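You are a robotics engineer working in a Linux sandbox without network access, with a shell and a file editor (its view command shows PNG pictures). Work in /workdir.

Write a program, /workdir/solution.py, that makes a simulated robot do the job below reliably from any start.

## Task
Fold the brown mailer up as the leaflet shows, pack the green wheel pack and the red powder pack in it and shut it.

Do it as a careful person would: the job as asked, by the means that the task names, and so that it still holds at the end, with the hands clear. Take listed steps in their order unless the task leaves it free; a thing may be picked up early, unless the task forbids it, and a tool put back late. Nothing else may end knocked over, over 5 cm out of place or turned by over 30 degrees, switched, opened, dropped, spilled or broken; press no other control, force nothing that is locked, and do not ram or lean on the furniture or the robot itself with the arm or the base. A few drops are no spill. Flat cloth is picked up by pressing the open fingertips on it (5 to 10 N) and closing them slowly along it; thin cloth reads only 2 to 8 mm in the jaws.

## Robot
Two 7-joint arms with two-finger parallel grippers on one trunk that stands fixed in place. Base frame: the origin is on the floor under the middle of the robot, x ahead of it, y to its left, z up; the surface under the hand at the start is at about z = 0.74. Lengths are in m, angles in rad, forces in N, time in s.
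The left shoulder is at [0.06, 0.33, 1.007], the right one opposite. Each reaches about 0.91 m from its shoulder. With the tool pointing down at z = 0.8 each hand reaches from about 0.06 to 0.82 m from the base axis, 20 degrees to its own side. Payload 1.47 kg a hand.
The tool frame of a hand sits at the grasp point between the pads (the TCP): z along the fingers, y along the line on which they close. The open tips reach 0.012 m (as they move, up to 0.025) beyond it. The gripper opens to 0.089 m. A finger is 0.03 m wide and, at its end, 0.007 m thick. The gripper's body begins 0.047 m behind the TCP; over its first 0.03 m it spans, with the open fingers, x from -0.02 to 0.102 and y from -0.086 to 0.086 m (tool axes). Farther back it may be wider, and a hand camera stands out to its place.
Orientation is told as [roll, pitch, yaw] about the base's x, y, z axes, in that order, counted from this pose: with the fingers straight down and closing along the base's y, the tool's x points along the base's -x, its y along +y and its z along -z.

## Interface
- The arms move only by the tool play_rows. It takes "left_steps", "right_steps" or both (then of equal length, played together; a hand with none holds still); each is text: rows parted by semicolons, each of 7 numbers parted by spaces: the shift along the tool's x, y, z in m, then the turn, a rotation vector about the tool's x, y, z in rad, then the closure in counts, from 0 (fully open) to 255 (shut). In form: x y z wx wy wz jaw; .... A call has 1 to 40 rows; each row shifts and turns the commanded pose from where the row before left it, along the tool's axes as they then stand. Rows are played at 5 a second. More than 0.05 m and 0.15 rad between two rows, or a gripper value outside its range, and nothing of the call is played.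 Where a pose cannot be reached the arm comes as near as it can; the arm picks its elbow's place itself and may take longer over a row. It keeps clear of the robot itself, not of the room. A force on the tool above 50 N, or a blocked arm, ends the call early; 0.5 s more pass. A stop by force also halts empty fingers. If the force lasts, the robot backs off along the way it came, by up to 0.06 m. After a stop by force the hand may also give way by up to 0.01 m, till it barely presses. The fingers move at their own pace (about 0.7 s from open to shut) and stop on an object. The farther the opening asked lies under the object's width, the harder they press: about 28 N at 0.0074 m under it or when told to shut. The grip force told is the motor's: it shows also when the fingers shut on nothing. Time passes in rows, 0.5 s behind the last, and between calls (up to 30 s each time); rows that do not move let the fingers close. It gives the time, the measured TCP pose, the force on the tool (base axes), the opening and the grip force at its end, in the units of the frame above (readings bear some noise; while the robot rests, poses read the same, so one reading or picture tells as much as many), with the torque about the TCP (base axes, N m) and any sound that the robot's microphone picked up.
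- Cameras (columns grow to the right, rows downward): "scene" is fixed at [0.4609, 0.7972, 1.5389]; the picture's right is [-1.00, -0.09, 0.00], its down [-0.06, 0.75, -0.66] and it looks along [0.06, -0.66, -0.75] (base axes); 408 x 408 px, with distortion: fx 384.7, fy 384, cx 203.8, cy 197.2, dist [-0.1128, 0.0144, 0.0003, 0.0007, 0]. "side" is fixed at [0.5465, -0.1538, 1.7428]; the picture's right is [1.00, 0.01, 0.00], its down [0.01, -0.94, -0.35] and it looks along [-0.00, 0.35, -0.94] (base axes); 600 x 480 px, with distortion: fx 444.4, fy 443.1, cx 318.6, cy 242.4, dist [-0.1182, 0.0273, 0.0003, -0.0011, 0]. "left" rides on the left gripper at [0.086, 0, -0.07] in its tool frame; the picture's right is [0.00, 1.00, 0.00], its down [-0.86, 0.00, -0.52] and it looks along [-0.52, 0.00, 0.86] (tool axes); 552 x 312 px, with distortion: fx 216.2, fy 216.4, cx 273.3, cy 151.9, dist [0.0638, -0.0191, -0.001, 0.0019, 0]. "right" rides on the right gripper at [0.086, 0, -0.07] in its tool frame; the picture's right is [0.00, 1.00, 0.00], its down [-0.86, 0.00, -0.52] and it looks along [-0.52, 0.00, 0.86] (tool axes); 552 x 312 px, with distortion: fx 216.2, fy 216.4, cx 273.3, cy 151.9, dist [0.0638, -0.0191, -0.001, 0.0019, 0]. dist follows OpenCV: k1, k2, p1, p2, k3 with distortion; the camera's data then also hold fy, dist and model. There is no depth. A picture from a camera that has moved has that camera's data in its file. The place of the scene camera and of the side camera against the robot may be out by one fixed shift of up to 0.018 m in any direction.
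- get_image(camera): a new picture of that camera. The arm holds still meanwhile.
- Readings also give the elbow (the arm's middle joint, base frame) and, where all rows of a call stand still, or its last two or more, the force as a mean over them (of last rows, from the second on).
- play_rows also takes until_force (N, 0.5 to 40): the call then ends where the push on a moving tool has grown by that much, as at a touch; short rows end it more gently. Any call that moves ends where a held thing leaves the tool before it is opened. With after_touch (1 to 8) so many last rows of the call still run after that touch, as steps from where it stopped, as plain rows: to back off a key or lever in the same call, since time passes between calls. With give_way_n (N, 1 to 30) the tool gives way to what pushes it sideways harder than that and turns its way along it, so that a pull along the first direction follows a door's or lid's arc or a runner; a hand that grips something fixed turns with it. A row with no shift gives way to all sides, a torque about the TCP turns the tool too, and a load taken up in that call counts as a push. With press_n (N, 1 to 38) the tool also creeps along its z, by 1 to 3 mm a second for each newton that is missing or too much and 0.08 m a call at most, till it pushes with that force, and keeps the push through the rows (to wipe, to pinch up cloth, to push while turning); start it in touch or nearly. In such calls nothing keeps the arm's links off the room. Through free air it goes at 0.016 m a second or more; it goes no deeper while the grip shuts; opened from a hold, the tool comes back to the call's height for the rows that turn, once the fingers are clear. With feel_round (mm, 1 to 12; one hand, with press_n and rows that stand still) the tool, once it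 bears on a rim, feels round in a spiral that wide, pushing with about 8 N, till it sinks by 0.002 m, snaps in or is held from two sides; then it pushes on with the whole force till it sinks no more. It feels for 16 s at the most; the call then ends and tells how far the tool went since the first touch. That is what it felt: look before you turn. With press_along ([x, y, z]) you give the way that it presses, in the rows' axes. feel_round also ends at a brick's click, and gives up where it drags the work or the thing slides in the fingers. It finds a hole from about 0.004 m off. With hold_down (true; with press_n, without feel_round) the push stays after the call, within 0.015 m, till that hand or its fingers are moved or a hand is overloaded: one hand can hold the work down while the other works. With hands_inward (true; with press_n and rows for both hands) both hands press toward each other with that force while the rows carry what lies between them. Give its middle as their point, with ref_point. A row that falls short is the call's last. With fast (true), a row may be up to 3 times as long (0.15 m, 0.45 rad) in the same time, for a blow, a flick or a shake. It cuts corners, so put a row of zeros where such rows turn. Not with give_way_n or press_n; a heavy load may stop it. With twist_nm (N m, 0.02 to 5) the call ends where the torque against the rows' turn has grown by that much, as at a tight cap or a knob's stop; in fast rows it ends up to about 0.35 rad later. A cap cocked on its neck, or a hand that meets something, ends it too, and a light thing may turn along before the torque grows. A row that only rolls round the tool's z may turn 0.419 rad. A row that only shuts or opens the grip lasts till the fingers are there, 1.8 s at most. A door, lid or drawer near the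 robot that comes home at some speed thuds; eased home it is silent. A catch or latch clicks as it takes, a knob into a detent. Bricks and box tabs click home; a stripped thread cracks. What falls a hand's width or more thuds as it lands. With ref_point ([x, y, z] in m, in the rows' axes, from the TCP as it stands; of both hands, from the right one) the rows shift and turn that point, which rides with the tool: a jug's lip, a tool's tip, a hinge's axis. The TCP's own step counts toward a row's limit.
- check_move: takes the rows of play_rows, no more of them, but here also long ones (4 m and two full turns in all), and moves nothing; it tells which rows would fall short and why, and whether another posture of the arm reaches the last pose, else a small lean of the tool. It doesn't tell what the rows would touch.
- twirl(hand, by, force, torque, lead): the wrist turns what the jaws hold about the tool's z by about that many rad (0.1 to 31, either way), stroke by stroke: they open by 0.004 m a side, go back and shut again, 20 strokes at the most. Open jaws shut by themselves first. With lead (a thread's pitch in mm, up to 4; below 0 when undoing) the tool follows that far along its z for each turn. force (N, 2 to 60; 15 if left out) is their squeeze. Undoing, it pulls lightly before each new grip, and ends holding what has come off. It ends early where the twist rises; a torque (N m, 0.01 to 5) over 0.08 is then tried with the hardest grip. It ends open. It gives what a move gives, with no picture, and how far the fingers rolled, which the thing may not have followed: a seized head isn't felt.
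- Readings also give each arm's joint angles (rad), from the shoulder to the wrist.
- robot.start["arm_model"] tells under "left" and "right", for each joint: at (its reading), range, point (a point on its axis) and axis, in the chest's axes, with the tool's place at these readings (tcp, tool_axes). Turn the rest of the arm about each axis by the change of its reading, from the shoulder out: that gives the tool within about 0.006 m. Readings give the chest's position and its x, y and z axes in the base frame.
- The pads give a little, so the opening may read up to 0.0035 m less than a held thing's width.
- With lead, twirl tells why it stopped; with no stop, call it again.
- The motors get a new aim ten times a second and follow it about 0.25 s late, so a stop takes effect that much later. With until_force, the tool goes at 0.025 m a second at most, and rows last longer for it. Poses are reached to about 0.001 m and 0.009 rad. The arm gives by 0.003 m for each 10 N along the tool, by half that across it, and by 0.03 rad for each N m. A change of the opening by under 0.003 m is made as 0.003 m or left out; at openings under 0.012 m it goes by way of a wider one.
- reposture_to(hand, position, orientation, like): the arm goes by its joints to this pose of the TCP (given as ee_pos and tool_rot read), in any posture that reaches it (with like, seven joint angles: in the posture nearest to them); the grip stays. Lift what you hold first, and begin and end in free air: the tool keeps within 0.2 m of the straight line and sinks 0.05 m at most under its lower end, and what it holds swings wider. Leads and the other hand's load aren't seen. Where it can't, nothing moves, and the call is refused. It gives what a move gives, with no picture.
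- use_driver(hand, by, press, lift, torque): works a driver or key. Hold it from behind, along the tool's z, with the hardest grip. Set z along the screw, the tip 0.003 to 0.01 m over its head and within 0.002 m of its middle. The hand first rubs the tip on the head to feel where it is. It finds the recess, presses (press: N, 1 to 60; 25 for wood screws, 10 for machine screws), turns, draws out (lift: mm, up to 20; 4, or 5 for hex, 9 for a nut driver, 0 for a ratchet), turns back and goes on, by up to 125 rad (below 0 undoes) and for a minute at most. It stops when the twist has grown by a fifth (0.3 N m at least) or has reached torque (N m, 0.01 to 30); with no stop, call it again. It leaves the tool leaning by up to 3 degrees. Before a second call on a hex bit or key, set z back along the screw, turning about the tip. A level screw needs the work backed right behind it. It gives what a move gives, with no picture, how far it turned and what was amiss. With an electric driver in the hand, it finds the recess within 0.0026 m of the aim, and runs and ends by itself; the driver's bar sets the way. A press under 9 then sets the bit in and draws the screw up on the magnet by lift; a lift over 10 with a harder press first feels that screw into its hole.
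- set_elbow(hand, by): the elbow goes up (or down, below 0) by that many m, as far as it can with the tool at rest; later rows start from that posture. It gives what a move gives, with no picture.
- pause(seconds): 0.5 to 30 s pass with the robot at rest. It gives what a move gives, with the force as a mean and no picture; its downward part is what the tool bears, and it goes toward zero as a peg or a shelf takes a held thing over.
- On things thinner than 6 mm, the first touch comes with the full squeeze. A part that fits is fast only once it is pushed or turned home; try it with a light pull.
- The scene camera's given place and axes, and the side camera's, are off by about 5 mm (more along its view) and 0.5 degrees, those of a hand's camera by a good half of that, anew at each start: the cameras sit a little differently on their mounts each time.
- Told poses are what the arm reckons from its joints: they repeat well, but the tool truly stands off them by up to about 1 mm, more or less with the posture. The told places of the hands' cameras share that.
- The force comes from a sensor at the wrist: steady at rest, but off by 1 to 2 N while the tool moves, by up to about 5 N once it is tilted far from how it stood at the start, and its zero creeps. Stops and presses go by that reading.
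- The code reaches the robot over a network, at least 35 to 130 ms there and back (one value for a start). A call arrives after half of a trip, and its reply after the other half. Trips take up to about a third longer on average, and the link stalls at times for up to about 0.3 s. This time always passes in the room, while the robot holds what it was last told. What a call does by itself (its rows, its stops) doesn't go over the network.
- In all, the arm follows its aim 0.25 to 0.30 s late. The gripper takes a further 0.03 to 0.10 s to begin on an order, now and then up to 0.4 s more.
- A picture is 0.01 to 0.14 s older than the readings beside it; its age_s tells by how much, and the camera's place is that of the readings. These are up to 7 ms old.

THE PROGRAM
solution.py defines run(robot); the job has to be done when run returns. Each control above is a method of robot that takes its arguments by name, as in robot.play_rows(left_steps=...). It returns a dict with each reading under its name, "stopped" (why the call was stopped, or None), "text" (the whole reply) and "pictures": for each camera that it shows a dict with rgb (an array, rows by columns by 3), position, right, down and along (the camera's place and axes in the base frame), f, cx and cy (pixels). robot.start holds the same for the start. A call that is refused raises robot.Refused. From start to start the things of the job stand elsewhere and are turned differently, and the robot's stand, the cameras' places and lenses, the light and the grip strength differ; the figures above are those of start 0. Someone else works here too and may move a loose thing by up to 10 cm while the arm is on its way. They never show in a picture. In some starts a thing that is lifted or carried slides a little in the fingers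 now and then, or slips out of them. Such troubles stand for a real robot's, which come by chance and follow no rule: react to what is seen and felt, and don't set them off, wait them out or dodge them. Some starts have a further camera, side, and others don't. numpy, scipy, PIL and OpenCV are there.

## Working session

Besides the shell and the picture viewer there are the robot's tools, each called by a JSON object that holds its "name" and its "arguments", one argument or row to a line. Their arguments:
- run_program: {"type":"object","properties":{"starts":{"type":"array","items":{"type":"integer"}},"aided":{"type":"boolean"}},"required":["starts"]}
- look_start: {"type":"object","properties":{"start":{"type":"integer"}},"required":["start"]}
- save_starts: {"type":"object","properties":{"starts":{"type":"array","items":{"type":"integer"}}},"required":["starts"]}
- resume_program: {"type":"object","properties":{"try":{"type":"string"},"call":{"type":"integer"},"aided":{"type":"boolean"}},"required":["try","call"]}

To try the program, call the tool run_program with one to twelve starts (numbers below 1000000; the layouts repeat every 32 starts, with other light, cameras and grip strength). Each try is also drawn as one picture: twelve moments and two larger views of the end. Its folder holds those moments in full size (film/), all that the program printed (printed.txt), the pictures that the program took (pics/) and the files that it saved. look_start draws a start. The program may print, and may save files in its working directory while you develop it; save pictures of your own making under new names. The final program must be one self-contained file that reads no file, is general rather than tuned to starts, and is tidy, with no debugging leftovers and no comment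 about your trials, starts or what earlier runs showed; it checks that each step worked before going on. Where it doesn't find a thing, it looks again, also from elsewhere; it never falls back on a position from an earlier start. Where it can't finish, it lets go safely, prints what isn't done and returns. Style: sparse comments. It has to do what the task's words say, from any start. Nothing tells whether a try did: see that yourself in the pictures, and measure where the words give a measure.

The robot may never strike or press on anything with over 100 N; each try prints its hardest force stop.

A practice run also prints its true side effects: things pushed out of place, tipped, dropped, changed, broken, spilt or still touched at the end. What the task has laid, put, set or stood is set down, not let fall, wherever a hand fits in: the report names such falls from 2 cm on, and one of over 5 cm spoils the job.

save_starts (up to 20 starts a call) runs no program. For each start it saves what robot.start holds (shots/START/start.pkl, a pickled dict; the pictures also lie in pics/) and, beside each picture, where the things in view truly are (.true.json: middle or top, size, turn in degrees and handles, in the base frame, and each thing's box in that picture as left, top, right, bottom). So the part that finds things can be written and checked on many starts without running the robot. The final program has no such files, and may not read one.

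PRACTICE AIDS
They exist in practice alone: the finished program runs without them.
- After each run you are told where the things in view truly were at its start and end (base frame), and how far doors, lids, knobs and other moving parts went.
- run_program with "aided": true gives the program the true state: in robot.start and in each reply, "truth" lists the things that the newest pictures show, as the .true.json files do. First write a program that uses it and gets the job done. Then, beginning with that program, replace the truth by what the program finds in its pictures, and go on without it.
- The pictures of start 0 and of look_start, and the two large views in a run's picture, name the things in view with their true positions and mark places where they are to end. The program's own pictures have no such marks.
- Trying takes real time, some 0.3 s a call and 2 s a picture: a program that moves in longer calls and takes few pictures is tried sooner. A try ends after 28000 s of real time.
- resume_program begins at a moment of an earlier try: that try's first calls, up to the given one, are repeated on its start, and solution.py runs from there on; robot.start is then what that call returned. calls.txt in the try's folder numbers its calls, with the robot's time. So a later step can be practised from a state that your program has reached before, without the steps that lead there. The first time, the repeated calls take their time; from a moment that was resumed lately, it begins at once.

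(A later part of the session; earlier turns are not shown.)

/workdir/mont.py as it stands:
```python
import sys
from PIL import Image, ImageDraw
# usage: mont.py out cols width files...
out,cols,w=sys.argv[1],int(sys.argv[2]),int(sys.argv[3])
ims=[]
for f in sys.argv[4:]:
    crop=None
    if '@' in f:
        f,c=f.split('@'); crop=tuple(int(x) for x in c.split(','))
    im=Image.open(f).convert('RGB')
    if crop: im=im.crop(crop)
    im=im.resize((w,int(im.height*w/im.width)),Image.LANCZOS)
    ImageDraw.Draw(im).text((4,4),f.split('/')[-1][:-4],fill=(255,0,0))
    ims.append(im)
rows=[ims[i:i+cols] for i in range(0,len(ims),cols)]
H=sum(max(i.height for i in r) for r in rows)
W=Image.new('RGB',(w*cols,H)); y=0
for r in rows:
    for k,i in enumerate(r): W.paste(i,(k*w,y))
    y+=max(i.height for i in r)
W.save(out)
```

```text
truly, parts that move: brown mailer left inner wall turns from 90 (shut) to 0 (open) degrees: 0 at the start, 0 to 108.6 on the way, 96.4 at the end; brown mailer left wall top turns from 90 (shut) to 0 (open) degrees: 0 at the start, -0.5 to 82.9 on the way, 82.9 at the end; brown mailer left outer wall turns from 90 (shut) to 0 (open) degrees: -0 at the start, -0 to 90.4 on the way, 89.6 at the end; brown mailer left front ear turns from 90 (shut) to 0 (open) degrees: -0 at the start, -0.3 to 142.7 on the way, 89.5 at the end; brown mailer left back ear turns from 90 (shut) to 0 (open) degrees: 0 at the start, -1.5 to 141.6 on the way, 89.5 at the end; brown mailer right lid wing turns from 90 (shut) to 0 (open) degrees: 0 at the start, -0.4 to 155.6 on the way, 92.5 at the end; brown mailer lid turns from 90 (shut) to 0 (open) degrees: -0 at the start, -3.9 to 91.3 on the way, 91.3 at the end; brown mailer tuck flap turns from 90 (shut) to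 0 (open) degrees: -0 at the start, -0 to 125.2 on the way, 88.3 at the end
The mailer is folded, packed and shut.

start 108: the program ran to its end; ended at 874 s after 384 calls; force stops 0; side effects: none; picture: runs/089_start108/film.png
truly, at the start (base frame, m): brown mailer middle [0.592, -0.053, 0.741], turned 175.0 degrees; green wheel pack middle [0.582, 0.219, 0.75], turned -75.0 degrees; brown mailer inside top [0.592, -0.057, 0.743], turned 175.0 degrees; red powder pack middle [0.578, -0.408, 0.749], turned 90.0 degrees; brown mailer right front ear middle [0.496, 0.039, 0.741], turned to -0.0 degrees (shut 90.0, open 0.0); brown mailer right wall top middle [0.443, -0.041, 0.741], turned to 0.0 degrees (shut 90.0, open 0.0); brown mailer right inner wall middle [0.409, -0.038, 0.741], turned to 0.0 degrees (shut 90.0, open 0.0); brown mailer right outer wall middle [0.478, -0.044, 0.741], turned to -0.0 degrees (shut 90.0, open 0.0); brown mailer front wall middle [0.599, 0.032, 0.741], turned to 0.0 degrees (shut 90.0, open 0.0); brown mailer right lid wing middle [0.484, -0.215, 0.741], turned to 0.0 degrees (shut 90.0, open 0.0); brown mailer right back ear middle [0.482, -0.129, 0.741], turned to 0.0 degrees (shut 90.0, open 0.0); brown mailer tuck flap middle [0.573, -0.302, 0.741], turned to -0.0 degrees (shut 90.0, open 0.0); brown mailer lid middle [0.579, -0.222, 0.741], turned to -0.0 degrees (shut 90.0, open 0.0); brown mailer left front ear middle [0.703, 0.022, 0.741], turned to -0.0 degrees (shut 90.0, open 0.0); brown mailer back wall middle [0.586, -0.139, 0.741], turned to -0.0 degrees (shut 90.0, open 0.0); brown mailer left outer wall middle [0.707, -0.062, 0.741], turned to -0.0 degrees (shut 90.0, open 0.0)
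truly, at the end (base frame, m): brown mailer middle [0.574, 0.001, 0.741], turned -90.0 degrees; green wheel pack middle [0.577, 0.034, 0.753], turned 5.0 degrees; brown mailer inside top [0.578, 0.001, 0.743], turned -90.0 degrees; red powder pack middle [0.576, -0.034, 0.752], turned 178.0 degrees; brown mailer right wall top middle [0.575, -0.079, 0.805], turned to 82.5 degrees (shut 90.0, open 0.0); brown mailer left wall top middle [0.573, 0.081, 0.805], turned to 82.5 degrees (shut 90.0, open 0.0); brown mailer right lid wing middle [0.576, -0.069, 0.78], turned to 93.5 degrees (shut 90.0, open 0.0); brown mailer left lid wing middle [0.575, 0.073, 0.78], turned to 90.0 degrees (shut 90.0, open 0.0); brown mailer right outer wall middle [0.575, -0.082, 0.773], turned to 89.6 degrees (shut 90.0, open 0.0); brown mailer right inner wall middle [0.575, -0.075, 0.774], turned to 96.8 degrees (shut 90.0, open 0.0); brown mailer right front ear middle [0.544, -0.079, 0.772], turned to 89.5 degrees (shut 90.0, open 0.0); brown mailer left outer wall middle [0.573, 0.085, 0.773], turned to 89.6 degrees (shut 90.0, open 0.0); brown mailer left inner wall middle [0.573, 0.078, 0.774], turned to 96.7 degrees (shut 90.0, open 0.0); brown mailer left front ear middle [0.543, 0.081, 0.772], turned to 89.5 degrees (shut 90.0, open 0.0); brown mailer right back ear middle [0.604, -0.079, 0.771], turned to 89.5 degrees (shut 90.0, open 0.0); brown mailer left back ear middle [0.603, 0.082, 0.771], turned to 89.5 degrees (shut 90.0, open 0.0)
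truly, parts that move: brown mailer right front ear turns from 90 (shut) to 0 (open) degrees: -0 at the start, -0 to 144.9 on the way, 89.5 at the end; brown mailer right wall top turns from 90 (shut) to 0 (open) degrees: 0 at the start, 0 to 82.5 on the way, 82.5 at the end; brown mailer right inner wall turns from 90 (shut) to 0 (open) degrees: 0 at the start, 0 to 108.8 on the way, 96.8 at the end; brown mailer right outer wall turns from 90 (shut) to 0 (open) degrees: -0 at the start, -0 to 90.4 on the way, 89.6 at the end; brown mailer front wall turns from 90 (shut) to 0 (open) degrees: 0 at the start, 0 to 131.9 on the way, 89.9 at the end; brown mailer right lid wing turns from 90 (shut) to 0 (open) degrees: 0 at the start, -0.8 to 157.1 on the way, 93.5 at the end; brown mailer right back ear turns from 90 (shut) to 0 (open) degrees: 0 at the start, -1.6 to 143.4 on the way, 89.5 at the end; brown mailer tuck flap turns from 90 (shut) to 0 (open) degrees: -0 at the start, -0 to 121.5 on the way, 88.1 at the end
The mailer is folded, packed and shut.

start 109: the program ran to its end; ended at 834 s after 373 calls; force stops 0; side effects: none; picture: runs/089_start109/film.png
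truly, at the start (base frame, m): brown mailer middle [0.532, 0.063, 0.741], turned -59.0 degrees; green wheel pack middle [0.536, 0.419, 0.75], turned -93.0 degrees; brown mailer inside top [0.536, 0.065, 0.743], turned -59.0 degrees; red powder pack middle [0.588, -0.227, 0.749], turned -167.0 degrees; brown mailer left inner wall middle [0.437, 0.22, 0.741], turned to 0.0 degrees (shut 90.0, open 0.0); brown mailer left wall top middle [0.454, 0.191, 0.741], turned to 0.0 degrees (shut 90.0, open 0.0); brown mailer left outer wall middle [0.472, 0.161, 0.741], turned to -0.0 degrees (shut 90.0, open 0.0); brown mailer left back ear middle [0.55, 0.195, 0.741], turned to 0.0 degrees (shut 90.0, open 0.0); brown mailer left lid wing middle [0.628, 0.232, 0.741], turned to 0.0 degrees (shut 90.0, open 0.0); brown mailer left front ear middle [0.407, 0.107, 0.741], turned to -0.0 degrees (shut 90.0, open 0.0); brown mailer right front ear middle [0.514, -0.07, 0.741], turned to -0.0 degrees (shut 90.0, open 0.0); brown mailer back wall middle [0.605, 0.107, 0.741], turned to -0.0 degrees (shut 90.0, open 0.0); brown mailer front wall middle [0.46, 0.018, 0.741], turned to 0.0 degrees (shut 90.0, open 0.0); brown mailer lid middle [0.677, 0.151, 0.741], turned to -0.0 degrees (shut 90.0, open 0.0); brown mailer right outer wall middle [0.592, -0.036, 0.741], turned to -0.0 degrees (shut 90.0, open 0.0); brown mailer right wall top middle [0.61, -0.065, 0.741], turned to 0.0 degrees (shut 90.0, open 0.0)
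truly, at the end (base frame, m): brown mailer middle [0.573, 0.003, 0.741], turned -90.0 degrees; green wheel pack middle [0.576, 0.036, 0.753], turned -176.0 degrees; brown mailer inside top [0.577, 0.003, 0.743], turned -90.0 degrees; red powder pack middle [0.574, -0.034, 0.752], turned 178.0 degrees; brown mailer right wall top middle [0.573, -0.077, 0.805], turned to 85.5 degrees (shut 90.0, open 0.0); brown mailer left wall top middle [0.573, 0.083, 0.805], turned to 87.1 degrees (shut 90.0, open 0.0); brown mailer right lid wing middle [0.574, -0.068, 0.78], turned to 93.1 degrees (shut 90.0, open 0.0); brown mailer right outer wall middle [0.573, -0.081, 0.773], turned to 89.6 degrees (shut 90.0, open 0.0); brown mailer left lid wing middle [0.574, 0.073, 0.78], turned to 93.5 degrees (shut 90.0, open 0.0); brown mailer right inner wall middle [0.573, -0.074, 0.774], turned to 93.9 degrees (shut 90.0, open 0.0); brown mailer right front ear middle [0.543, -0.077, 0.772], turned to 89.5 degrees (shut 90.0, open 0.0); brown mailer left outer wall middle [0.573, 0.086, 0.773], turned to 89.6 degrees (shut 90.0, open 0.0); brown mailer left inner wall middle [0.573, 0.079, 0.774], turned to 92.2 degrees (shut 90.0, open 0.0); brown mailer left front ear middle [0.542, 0.083, 0.772], turned to 89.5 degrees (shut 90.0, open 0.0); brown mailer right back ear middle [0.603, -0.077, 0.771], turned to 89.5 degrees (shut 90.0, open 0.0); brown mailer left back ear middle [0.603, 0.083, 0.771], turned to 89.5 degrees (shut 90.0, open 0.0)
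truly, parts that move: brown mailer left inner wall turns from 90 (shut) to 0 (open) degrees: 0 at the start, 0 to 108.5 on the way, 92.2 at the end; brown mailer left wall top turns from 90 (shut) to 0 (open) degrees: 0 at the start, -0.5 to 87.2 on the way, 87.1 at the end; brown mailer left outer wall turns from 90 (shut) to 0 (open) degrees: -0 at the start, -0 to 90.4 on the way, 89.6 at the end; brown mailer left back ear turns from 90 (shut) to 0 (open) degrees: 0 at the start, -1.8 to 143 on the way, 89.5 at the end; brown mailer left lid wing turns from 90 (shut) to 0 (open) degrees: 0 at the start, 0 to 156.9 on the way, 93.5 at the end; brown mailer left front ear turns from 90 (shut) to 0 (open) degrees: -0 at the start, -0 to 143.3 on the way, 89.5 at the end; brown mailer right front ear turns from 90 (shut) to 0 (open) degrees: -0 at the start, -0.1 to 144.5 on the way, 89.5 at the end; brown mailer back wall turns from 90 (shut) to 0 (open) degrees: -0 at the start, -0 to 90.8 on the way, 90.4 at the end
The mailer is folded, packed and shut.

start 146: the program ran to its end; ended at 849 s after 368 calls; force stops 0; side effects: none; picture: runs/089_start146/film.png
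truly, at the start (base frame, m): brown mailer middle [0.581, 0.054, 0.741], turned -88.0 degrees; green wheel pack middle [0.692, 0.29, 0.75], turned 37.0 degrees; brown mailer inside top [0.585, 0.054, 0.743], turned -88.0 degrees; red powder pack middle [0.63, -0.276, 0.749], turned -20.0 degrees; brown mailer left inner wall middle [0.576, 0.238, 0.741], turned to 0.0 degrees (shut 90.0, open 0.0); brown mailer left wall top middle [0.577, 0.204, 0.741], turned to 0.0 degrees (shut 90.0, open 0.0); brown mailer right front ear middle [0.5, -0.052, 0.741], turned to -0.0 degrees (shut 90.0, open 0.0); brown mailer left outer wall middle [0.578, 0.169, 0.741], turned to -0.0 degrees (shut 90.0, open 0.0); brown mailer left front ear middle [0.494, 0.156, 0.741], turned to -0.0 degrees (shut 90.0, open 0.0); brown mailer right inner wall middle [0.586, -0.13, 0.741], turned to 0.0 degrees (shut 90.0, open 0.0); brown mailer right wall top middle [0.585, -0.096, 0.741], turned to 0.0 degrees (shut 90.0, open 0.0); brown mailer right outer wall middle [0.584, -0.061, 0.741], turned to -0.0 degrees (shut 90.0, open 0.0); brown mailer left back ear middle [0.663, 0.16, 0.741], turned to 0.0 degrees (shut 90.0, open 0.0); brown mailer front wall middle [0.496, 0.052, 0.741], turned to 0.0 degrees (shut 90.0, open 0.0); brown mailer right back ear middle [0.668, -0.047, 0.741], turned to 0.0 degrees (shut 90.0, open 0.0); brown mailer left lid wing middle [0.748, 0.154, 0.741], turned to 0.0 degrees (shut 90.0, open 0.0)
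truly, at the end (base frame, m): brown mailer middle [0.575, 0.002, 0.741], turned -91.0 degrees; green wheel pack middle [0.579, 0.034, 0.753], turned 3.0 degrees; brown mailer inside top [0.579, 0.002, 0.743], turned -91.0 degrees; red powder pack middle [0.576, -0.034, 0.752], turned -5.0 degrees; brown mailer right wall top middle [0.574, -0.078, 0.805], turned to 81.4 degrees (shut 90.0, open 0.0); brown mailer left wall top middle [0.576, 0.082, 0.805], turned to 81.7 degrees (shut 90.0, open 0.0); brown mailer right lid wing middle [0.575, -0.07, 0.781], turned to 90.1 degrees (shut 90.0, open 0.0); brown mailer left lid wing middle [0.577, 0.073, 0.781], turned to 93.1 degrees (shut 90.0, open 0.0); brown mailer right outer wall middle [0.574, -0.081, 0.773], turned to 89.6 degrees (shut 90.0, open 0.0); brown mailer right inner wall middle [0.574, -0.074, 0.775], turned to 97.9 degrees (shut 90.0, open 0.0); brown mailer right front ear middle [0.544, -0.077, 0.772], turned to 89.5 degrees (shut 90.0, open 0.0); brown mailer left outer wall middle [0.576, 0.086, 0.773], turned to 89.6 degrees (shut 90.0, open 0.0); brown mailer left inner wall middle [0.576, 0.079, 0.775], turned to 97.6 degrees (shut 90.0, open 0.0); brown mailer left front ear middle [0.546, 0.083, 0.772], turned to 89.5 degrees (shut 90.0, open 0.0); brown mailer right back ear middle [0.604, -0.078, 0.771], turned to 89.5 degrees (shut 90.0, open 0.0); brown mailer left back ear middle [0.606, 0.082, 0.771], turned to 89.5 degrees (shut 90.0, open 0.0)
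truly, parts that move: brown mailer left inner wall turns from 90 (shut) to 0 (open) degrees: 0 at the start, 0 to 109.4 on the way, 97.6 at the end; brown mailer left wall top turns from 90 (shut) to 0 (open) degrees: 0 at the start, -0.5 to 81.7 on the way, 81.7 at the end; brown mailer right front ear turns from 90 (shut) to 0 (open) degrees: -0 at the start, -0 to 142.5 on the way, 89.5 at the end; brown mailer left outer wall turns from 90 (shut) to 0 (open) degrees: -0 at the start, -0 to 90.4 on the way, 89.6 at the end; brown mailer left front ear turns from 90 (shut) to 0 (open) degrees: -0 at the start, -3.3 to 142 on the way, 89.5 at the end; brown mailer right inner wall turns from 90 (shut) to 0 (open) degrees: 0 at the start, 0 to 109.4 on the way, 97.9 at the end; brown mailer right wall top turns from 90 (shut) to 0 (open) degrees: 0 at the start, 0 to 81.4 on the way, 81.4 at the end; brown mailer right outer wall turns from 90 (shut) to 0 (open) degrees: -0 at the start, -0 to 90.4 on the way, 89.6 at the end
The mailer is folded, packed and shut.

start 112: the program ran to its end; ended at 881 s after 380 calls; force stops 0; side effects: none; picture: runs/089_start112/film.png
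truly, at the start (base frame, m): brown mailer middle [0.496, 0.01, 0.741], turned -77.0 degrees; green wheel pack middle [0.481, 0.347, 0.75], turned 61.0 degrees; brown mailer inside top [0.499, 0.011, 0.743], turned -77.0 degrees; red powder pack middle [0.504, -0.293, 0.749], turned -54.0 degrees; brown mailer left inner wall middle [0.454, 0.189, 0.741], turned to 0.0 degrees (shut 90.0, open 0.0); brown mailer left wall top middle [0.462, 0.156, 0.741], turned to 0.0 degrees (shut 90.0, open 0.0); brown mailer right front ear middle [0.437, -0.11, 0.741], turned to -0.0 degrees (shut 90.0, open 0.0); brown mailer left outer wall middle [0.47, 0.122, 0.741], turned to -0.0 degrees (shut 90.0, open 0.0); brown mailer left front ear middle [0.39, 0.092, 0.741], turned to -0.0 degrees (shut 90.0, open 0.0); brown mailer right wall top middle [0.529, -0.136, 0.741], turned to 0.0 degrees (shut 90.0, open 0.0); brown mailer right inner wall middle [0.537, -0.17, 0.741], turned to 0.0 degrees (shut 90.0, open 0.0); brown mailer right outer wall middle [0.522, -0.102, 0.741], turned to -0.0 degrees (shut 90.0, open 0.0); brown mailer left back ear middle [0.554, 0.13, 0.741], turned to 0.0 degrees (shut 90.0, open 0.0); brown mailer front wall middle [0.413, -0.01, 0.741], turned to 0.0 degrees (shut 90.0, open 0.0); brown mailer right back ear middle [0.601, -0.072, 0.741], turned to 0.0 degrees (shut 90.0, open 0.0); brown mailer left lid wing middle [0.639, 0.141, 0.741], turned to 0.0 degrees (shut 90.0, open 0.0)
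truly, at the end (base frame, m): brown mailer middle [0.572, 0.002, 0.741], turned -90.0 degrees; green wheel pack middle [0.572, 0.035, 0.753], turned -174.0 degrees; brown mailer inside top [0.576, 0.002, 0.743], turned -90.0 degrees; red powder pack middle [0.572, -0.034, 0.752], turned -3.0 degrees; brown mailer right wall top middle [0.573, -0.079, 0.805], turned to 82.2 degrees (shut 90.0, open 0.0); brown mailer left wall top middle [0.572, 0.082, 0.805], turned to 83.6 degrees (shut 90.0, open 0.0); brown mailer right lid wing middle [0.574, -0.069, 0.78], turned to 92.9 degrees (shut 90.0, open 0.0); brown mailer right outer wall middle [0.573, -0.082, 0.773], turned to 89.6 degrees (shut 90.0, open 0.0); brown mailer right inner wall middle [0.573, -0.075, 0.774], turned to 97.0 degrees (shut 90.0, open 0.0); brown mailer left lid wing middle [0.573, 0.073, 0.78], turned to 90.9 degrees (shut 90.0, open 0.0); brown mailer left outer wall middle [0.572, 0.085, 0.773], turned to 89.6 degrees (shut 90.0, open 0.0); brown mailer left inner wall middle [0.572, 0.078, 0.774], turned to 95.7 degrees (shut 90.0, open 0.0); brown mailer left front ear middle [0.541, 0.082, 0.772], turned to 89.5 degrees (shut 90.0, open 0.0); brown mailer right back ear middle [0.603, -0.078, 0.771], turned to 89.5 degrees (shut 90.0, open 0.0); brown mailer lid middle [0.573, 0.002, 0.804], turned to 90.3 degrees (shut 90.0, open 0.0); brown mailer left back ear middle [0.601, 0.082, 0.771], turned to 89.5 degrees (shut 90.0, open 0.0)
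truly, parts that move: brown mailer left inner wall turns from 90 (shut) to 0 (open) degrees: 0 at the start, 0 to 109.4 on the way, 95.7 at the end; brown mailer left wall top turns from 90 (shut) to 0 (open) degrees: 0 at the start, -0.5 to 83.6 on the way, 83.6 at the end; brown mailer right front ear turns from 90 (shut) to 0 (open) degrees: -0 at the start, -0 to 145.5 on the way, 89.5 at the end; brown mailer left outer wall turns from 90 (shut) to 0 (open) degrees: -0 at the start, -0 to 90.4 on the way, 89.6 at the end; brown mailer left front ear turns from 90 (shut) to 0 (open) degrees: -0 at the start, -0 to 143.2 on the way, 89.5 at the end; brown mailer right wall top turns from 90 (shut) to 0 (open) degrees: 0 at the start, 0 to 82.2 on the way, 82.2 at the end; brown mailer right inner wall turns from 90 (shut) to 0 (open) degrees: 0 at the start, 0 to 109.3 on the way, 97 at the end; brown mailer right outer wall turns from 90 (shut) to 0 (open) degrees: -0 at the start, -0 to 90.4 on the way, 89.6 at the end
The mailer is folded, packed and shut.
```

```bash
cd /workdir && F=""; for s in 100 101 102 103 104 105 106 107 108 109 146 112; do f=$(ls runs/089_start$s/pics/*_right.png | sort -V | tail -2 | head -1); cp $f /tmp/s$s.png; F="$F /tmp/s$s.png@150,30,400,260"; done; python mont.py /tmp/m.png 4 300 $F; cmp solution.py runs/089_start112/solution.py && echo same; grep -nE "open\(|truth|pickle|import os" solution.py; tail -12 solution.py
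```

```text
same
        return False


def run(robot):
    job = Job(robot)
    plan = job.plan()
    while plan and job.do(*plan[0]):
        plan.pop(0)
    if plan:
        print("Not done: " + ", ".join(name for name, _, _ in plan) + ".")
    else:
        print("The mailer is folded, packed and shut.")
```

View /tmp/m.png

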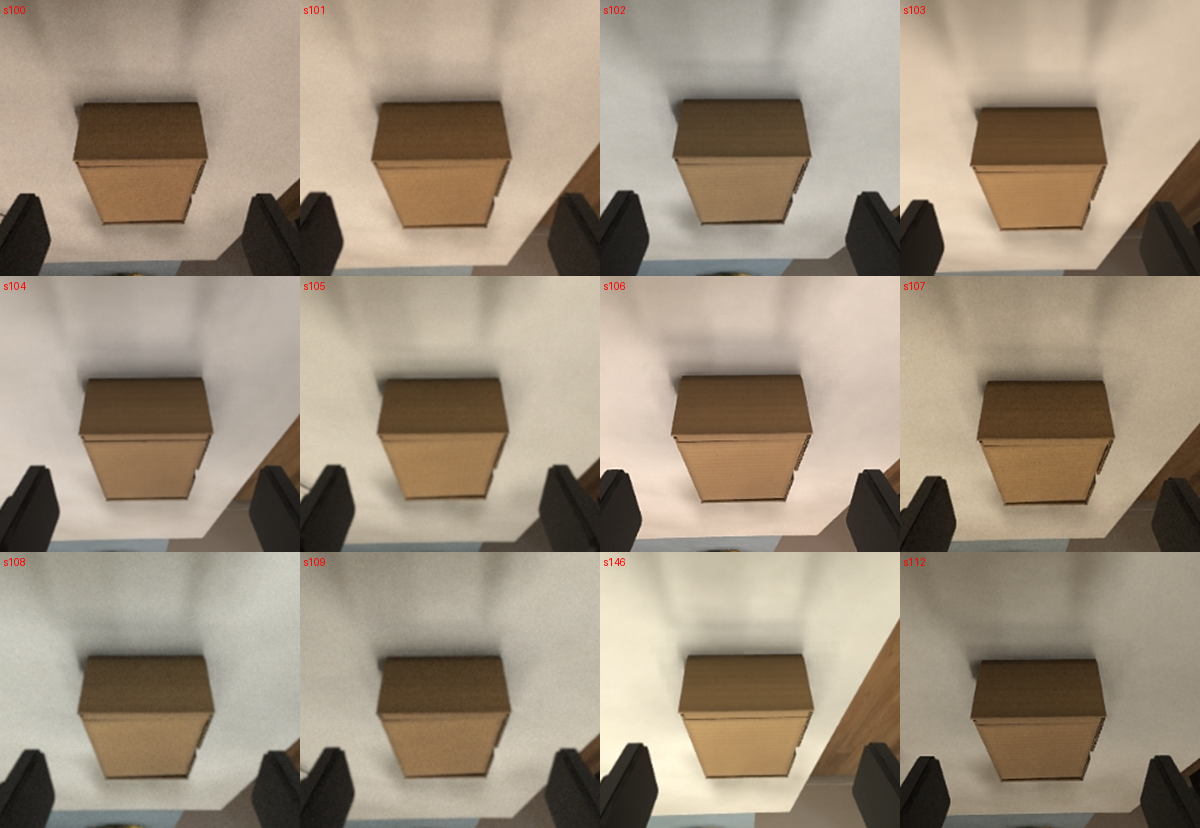

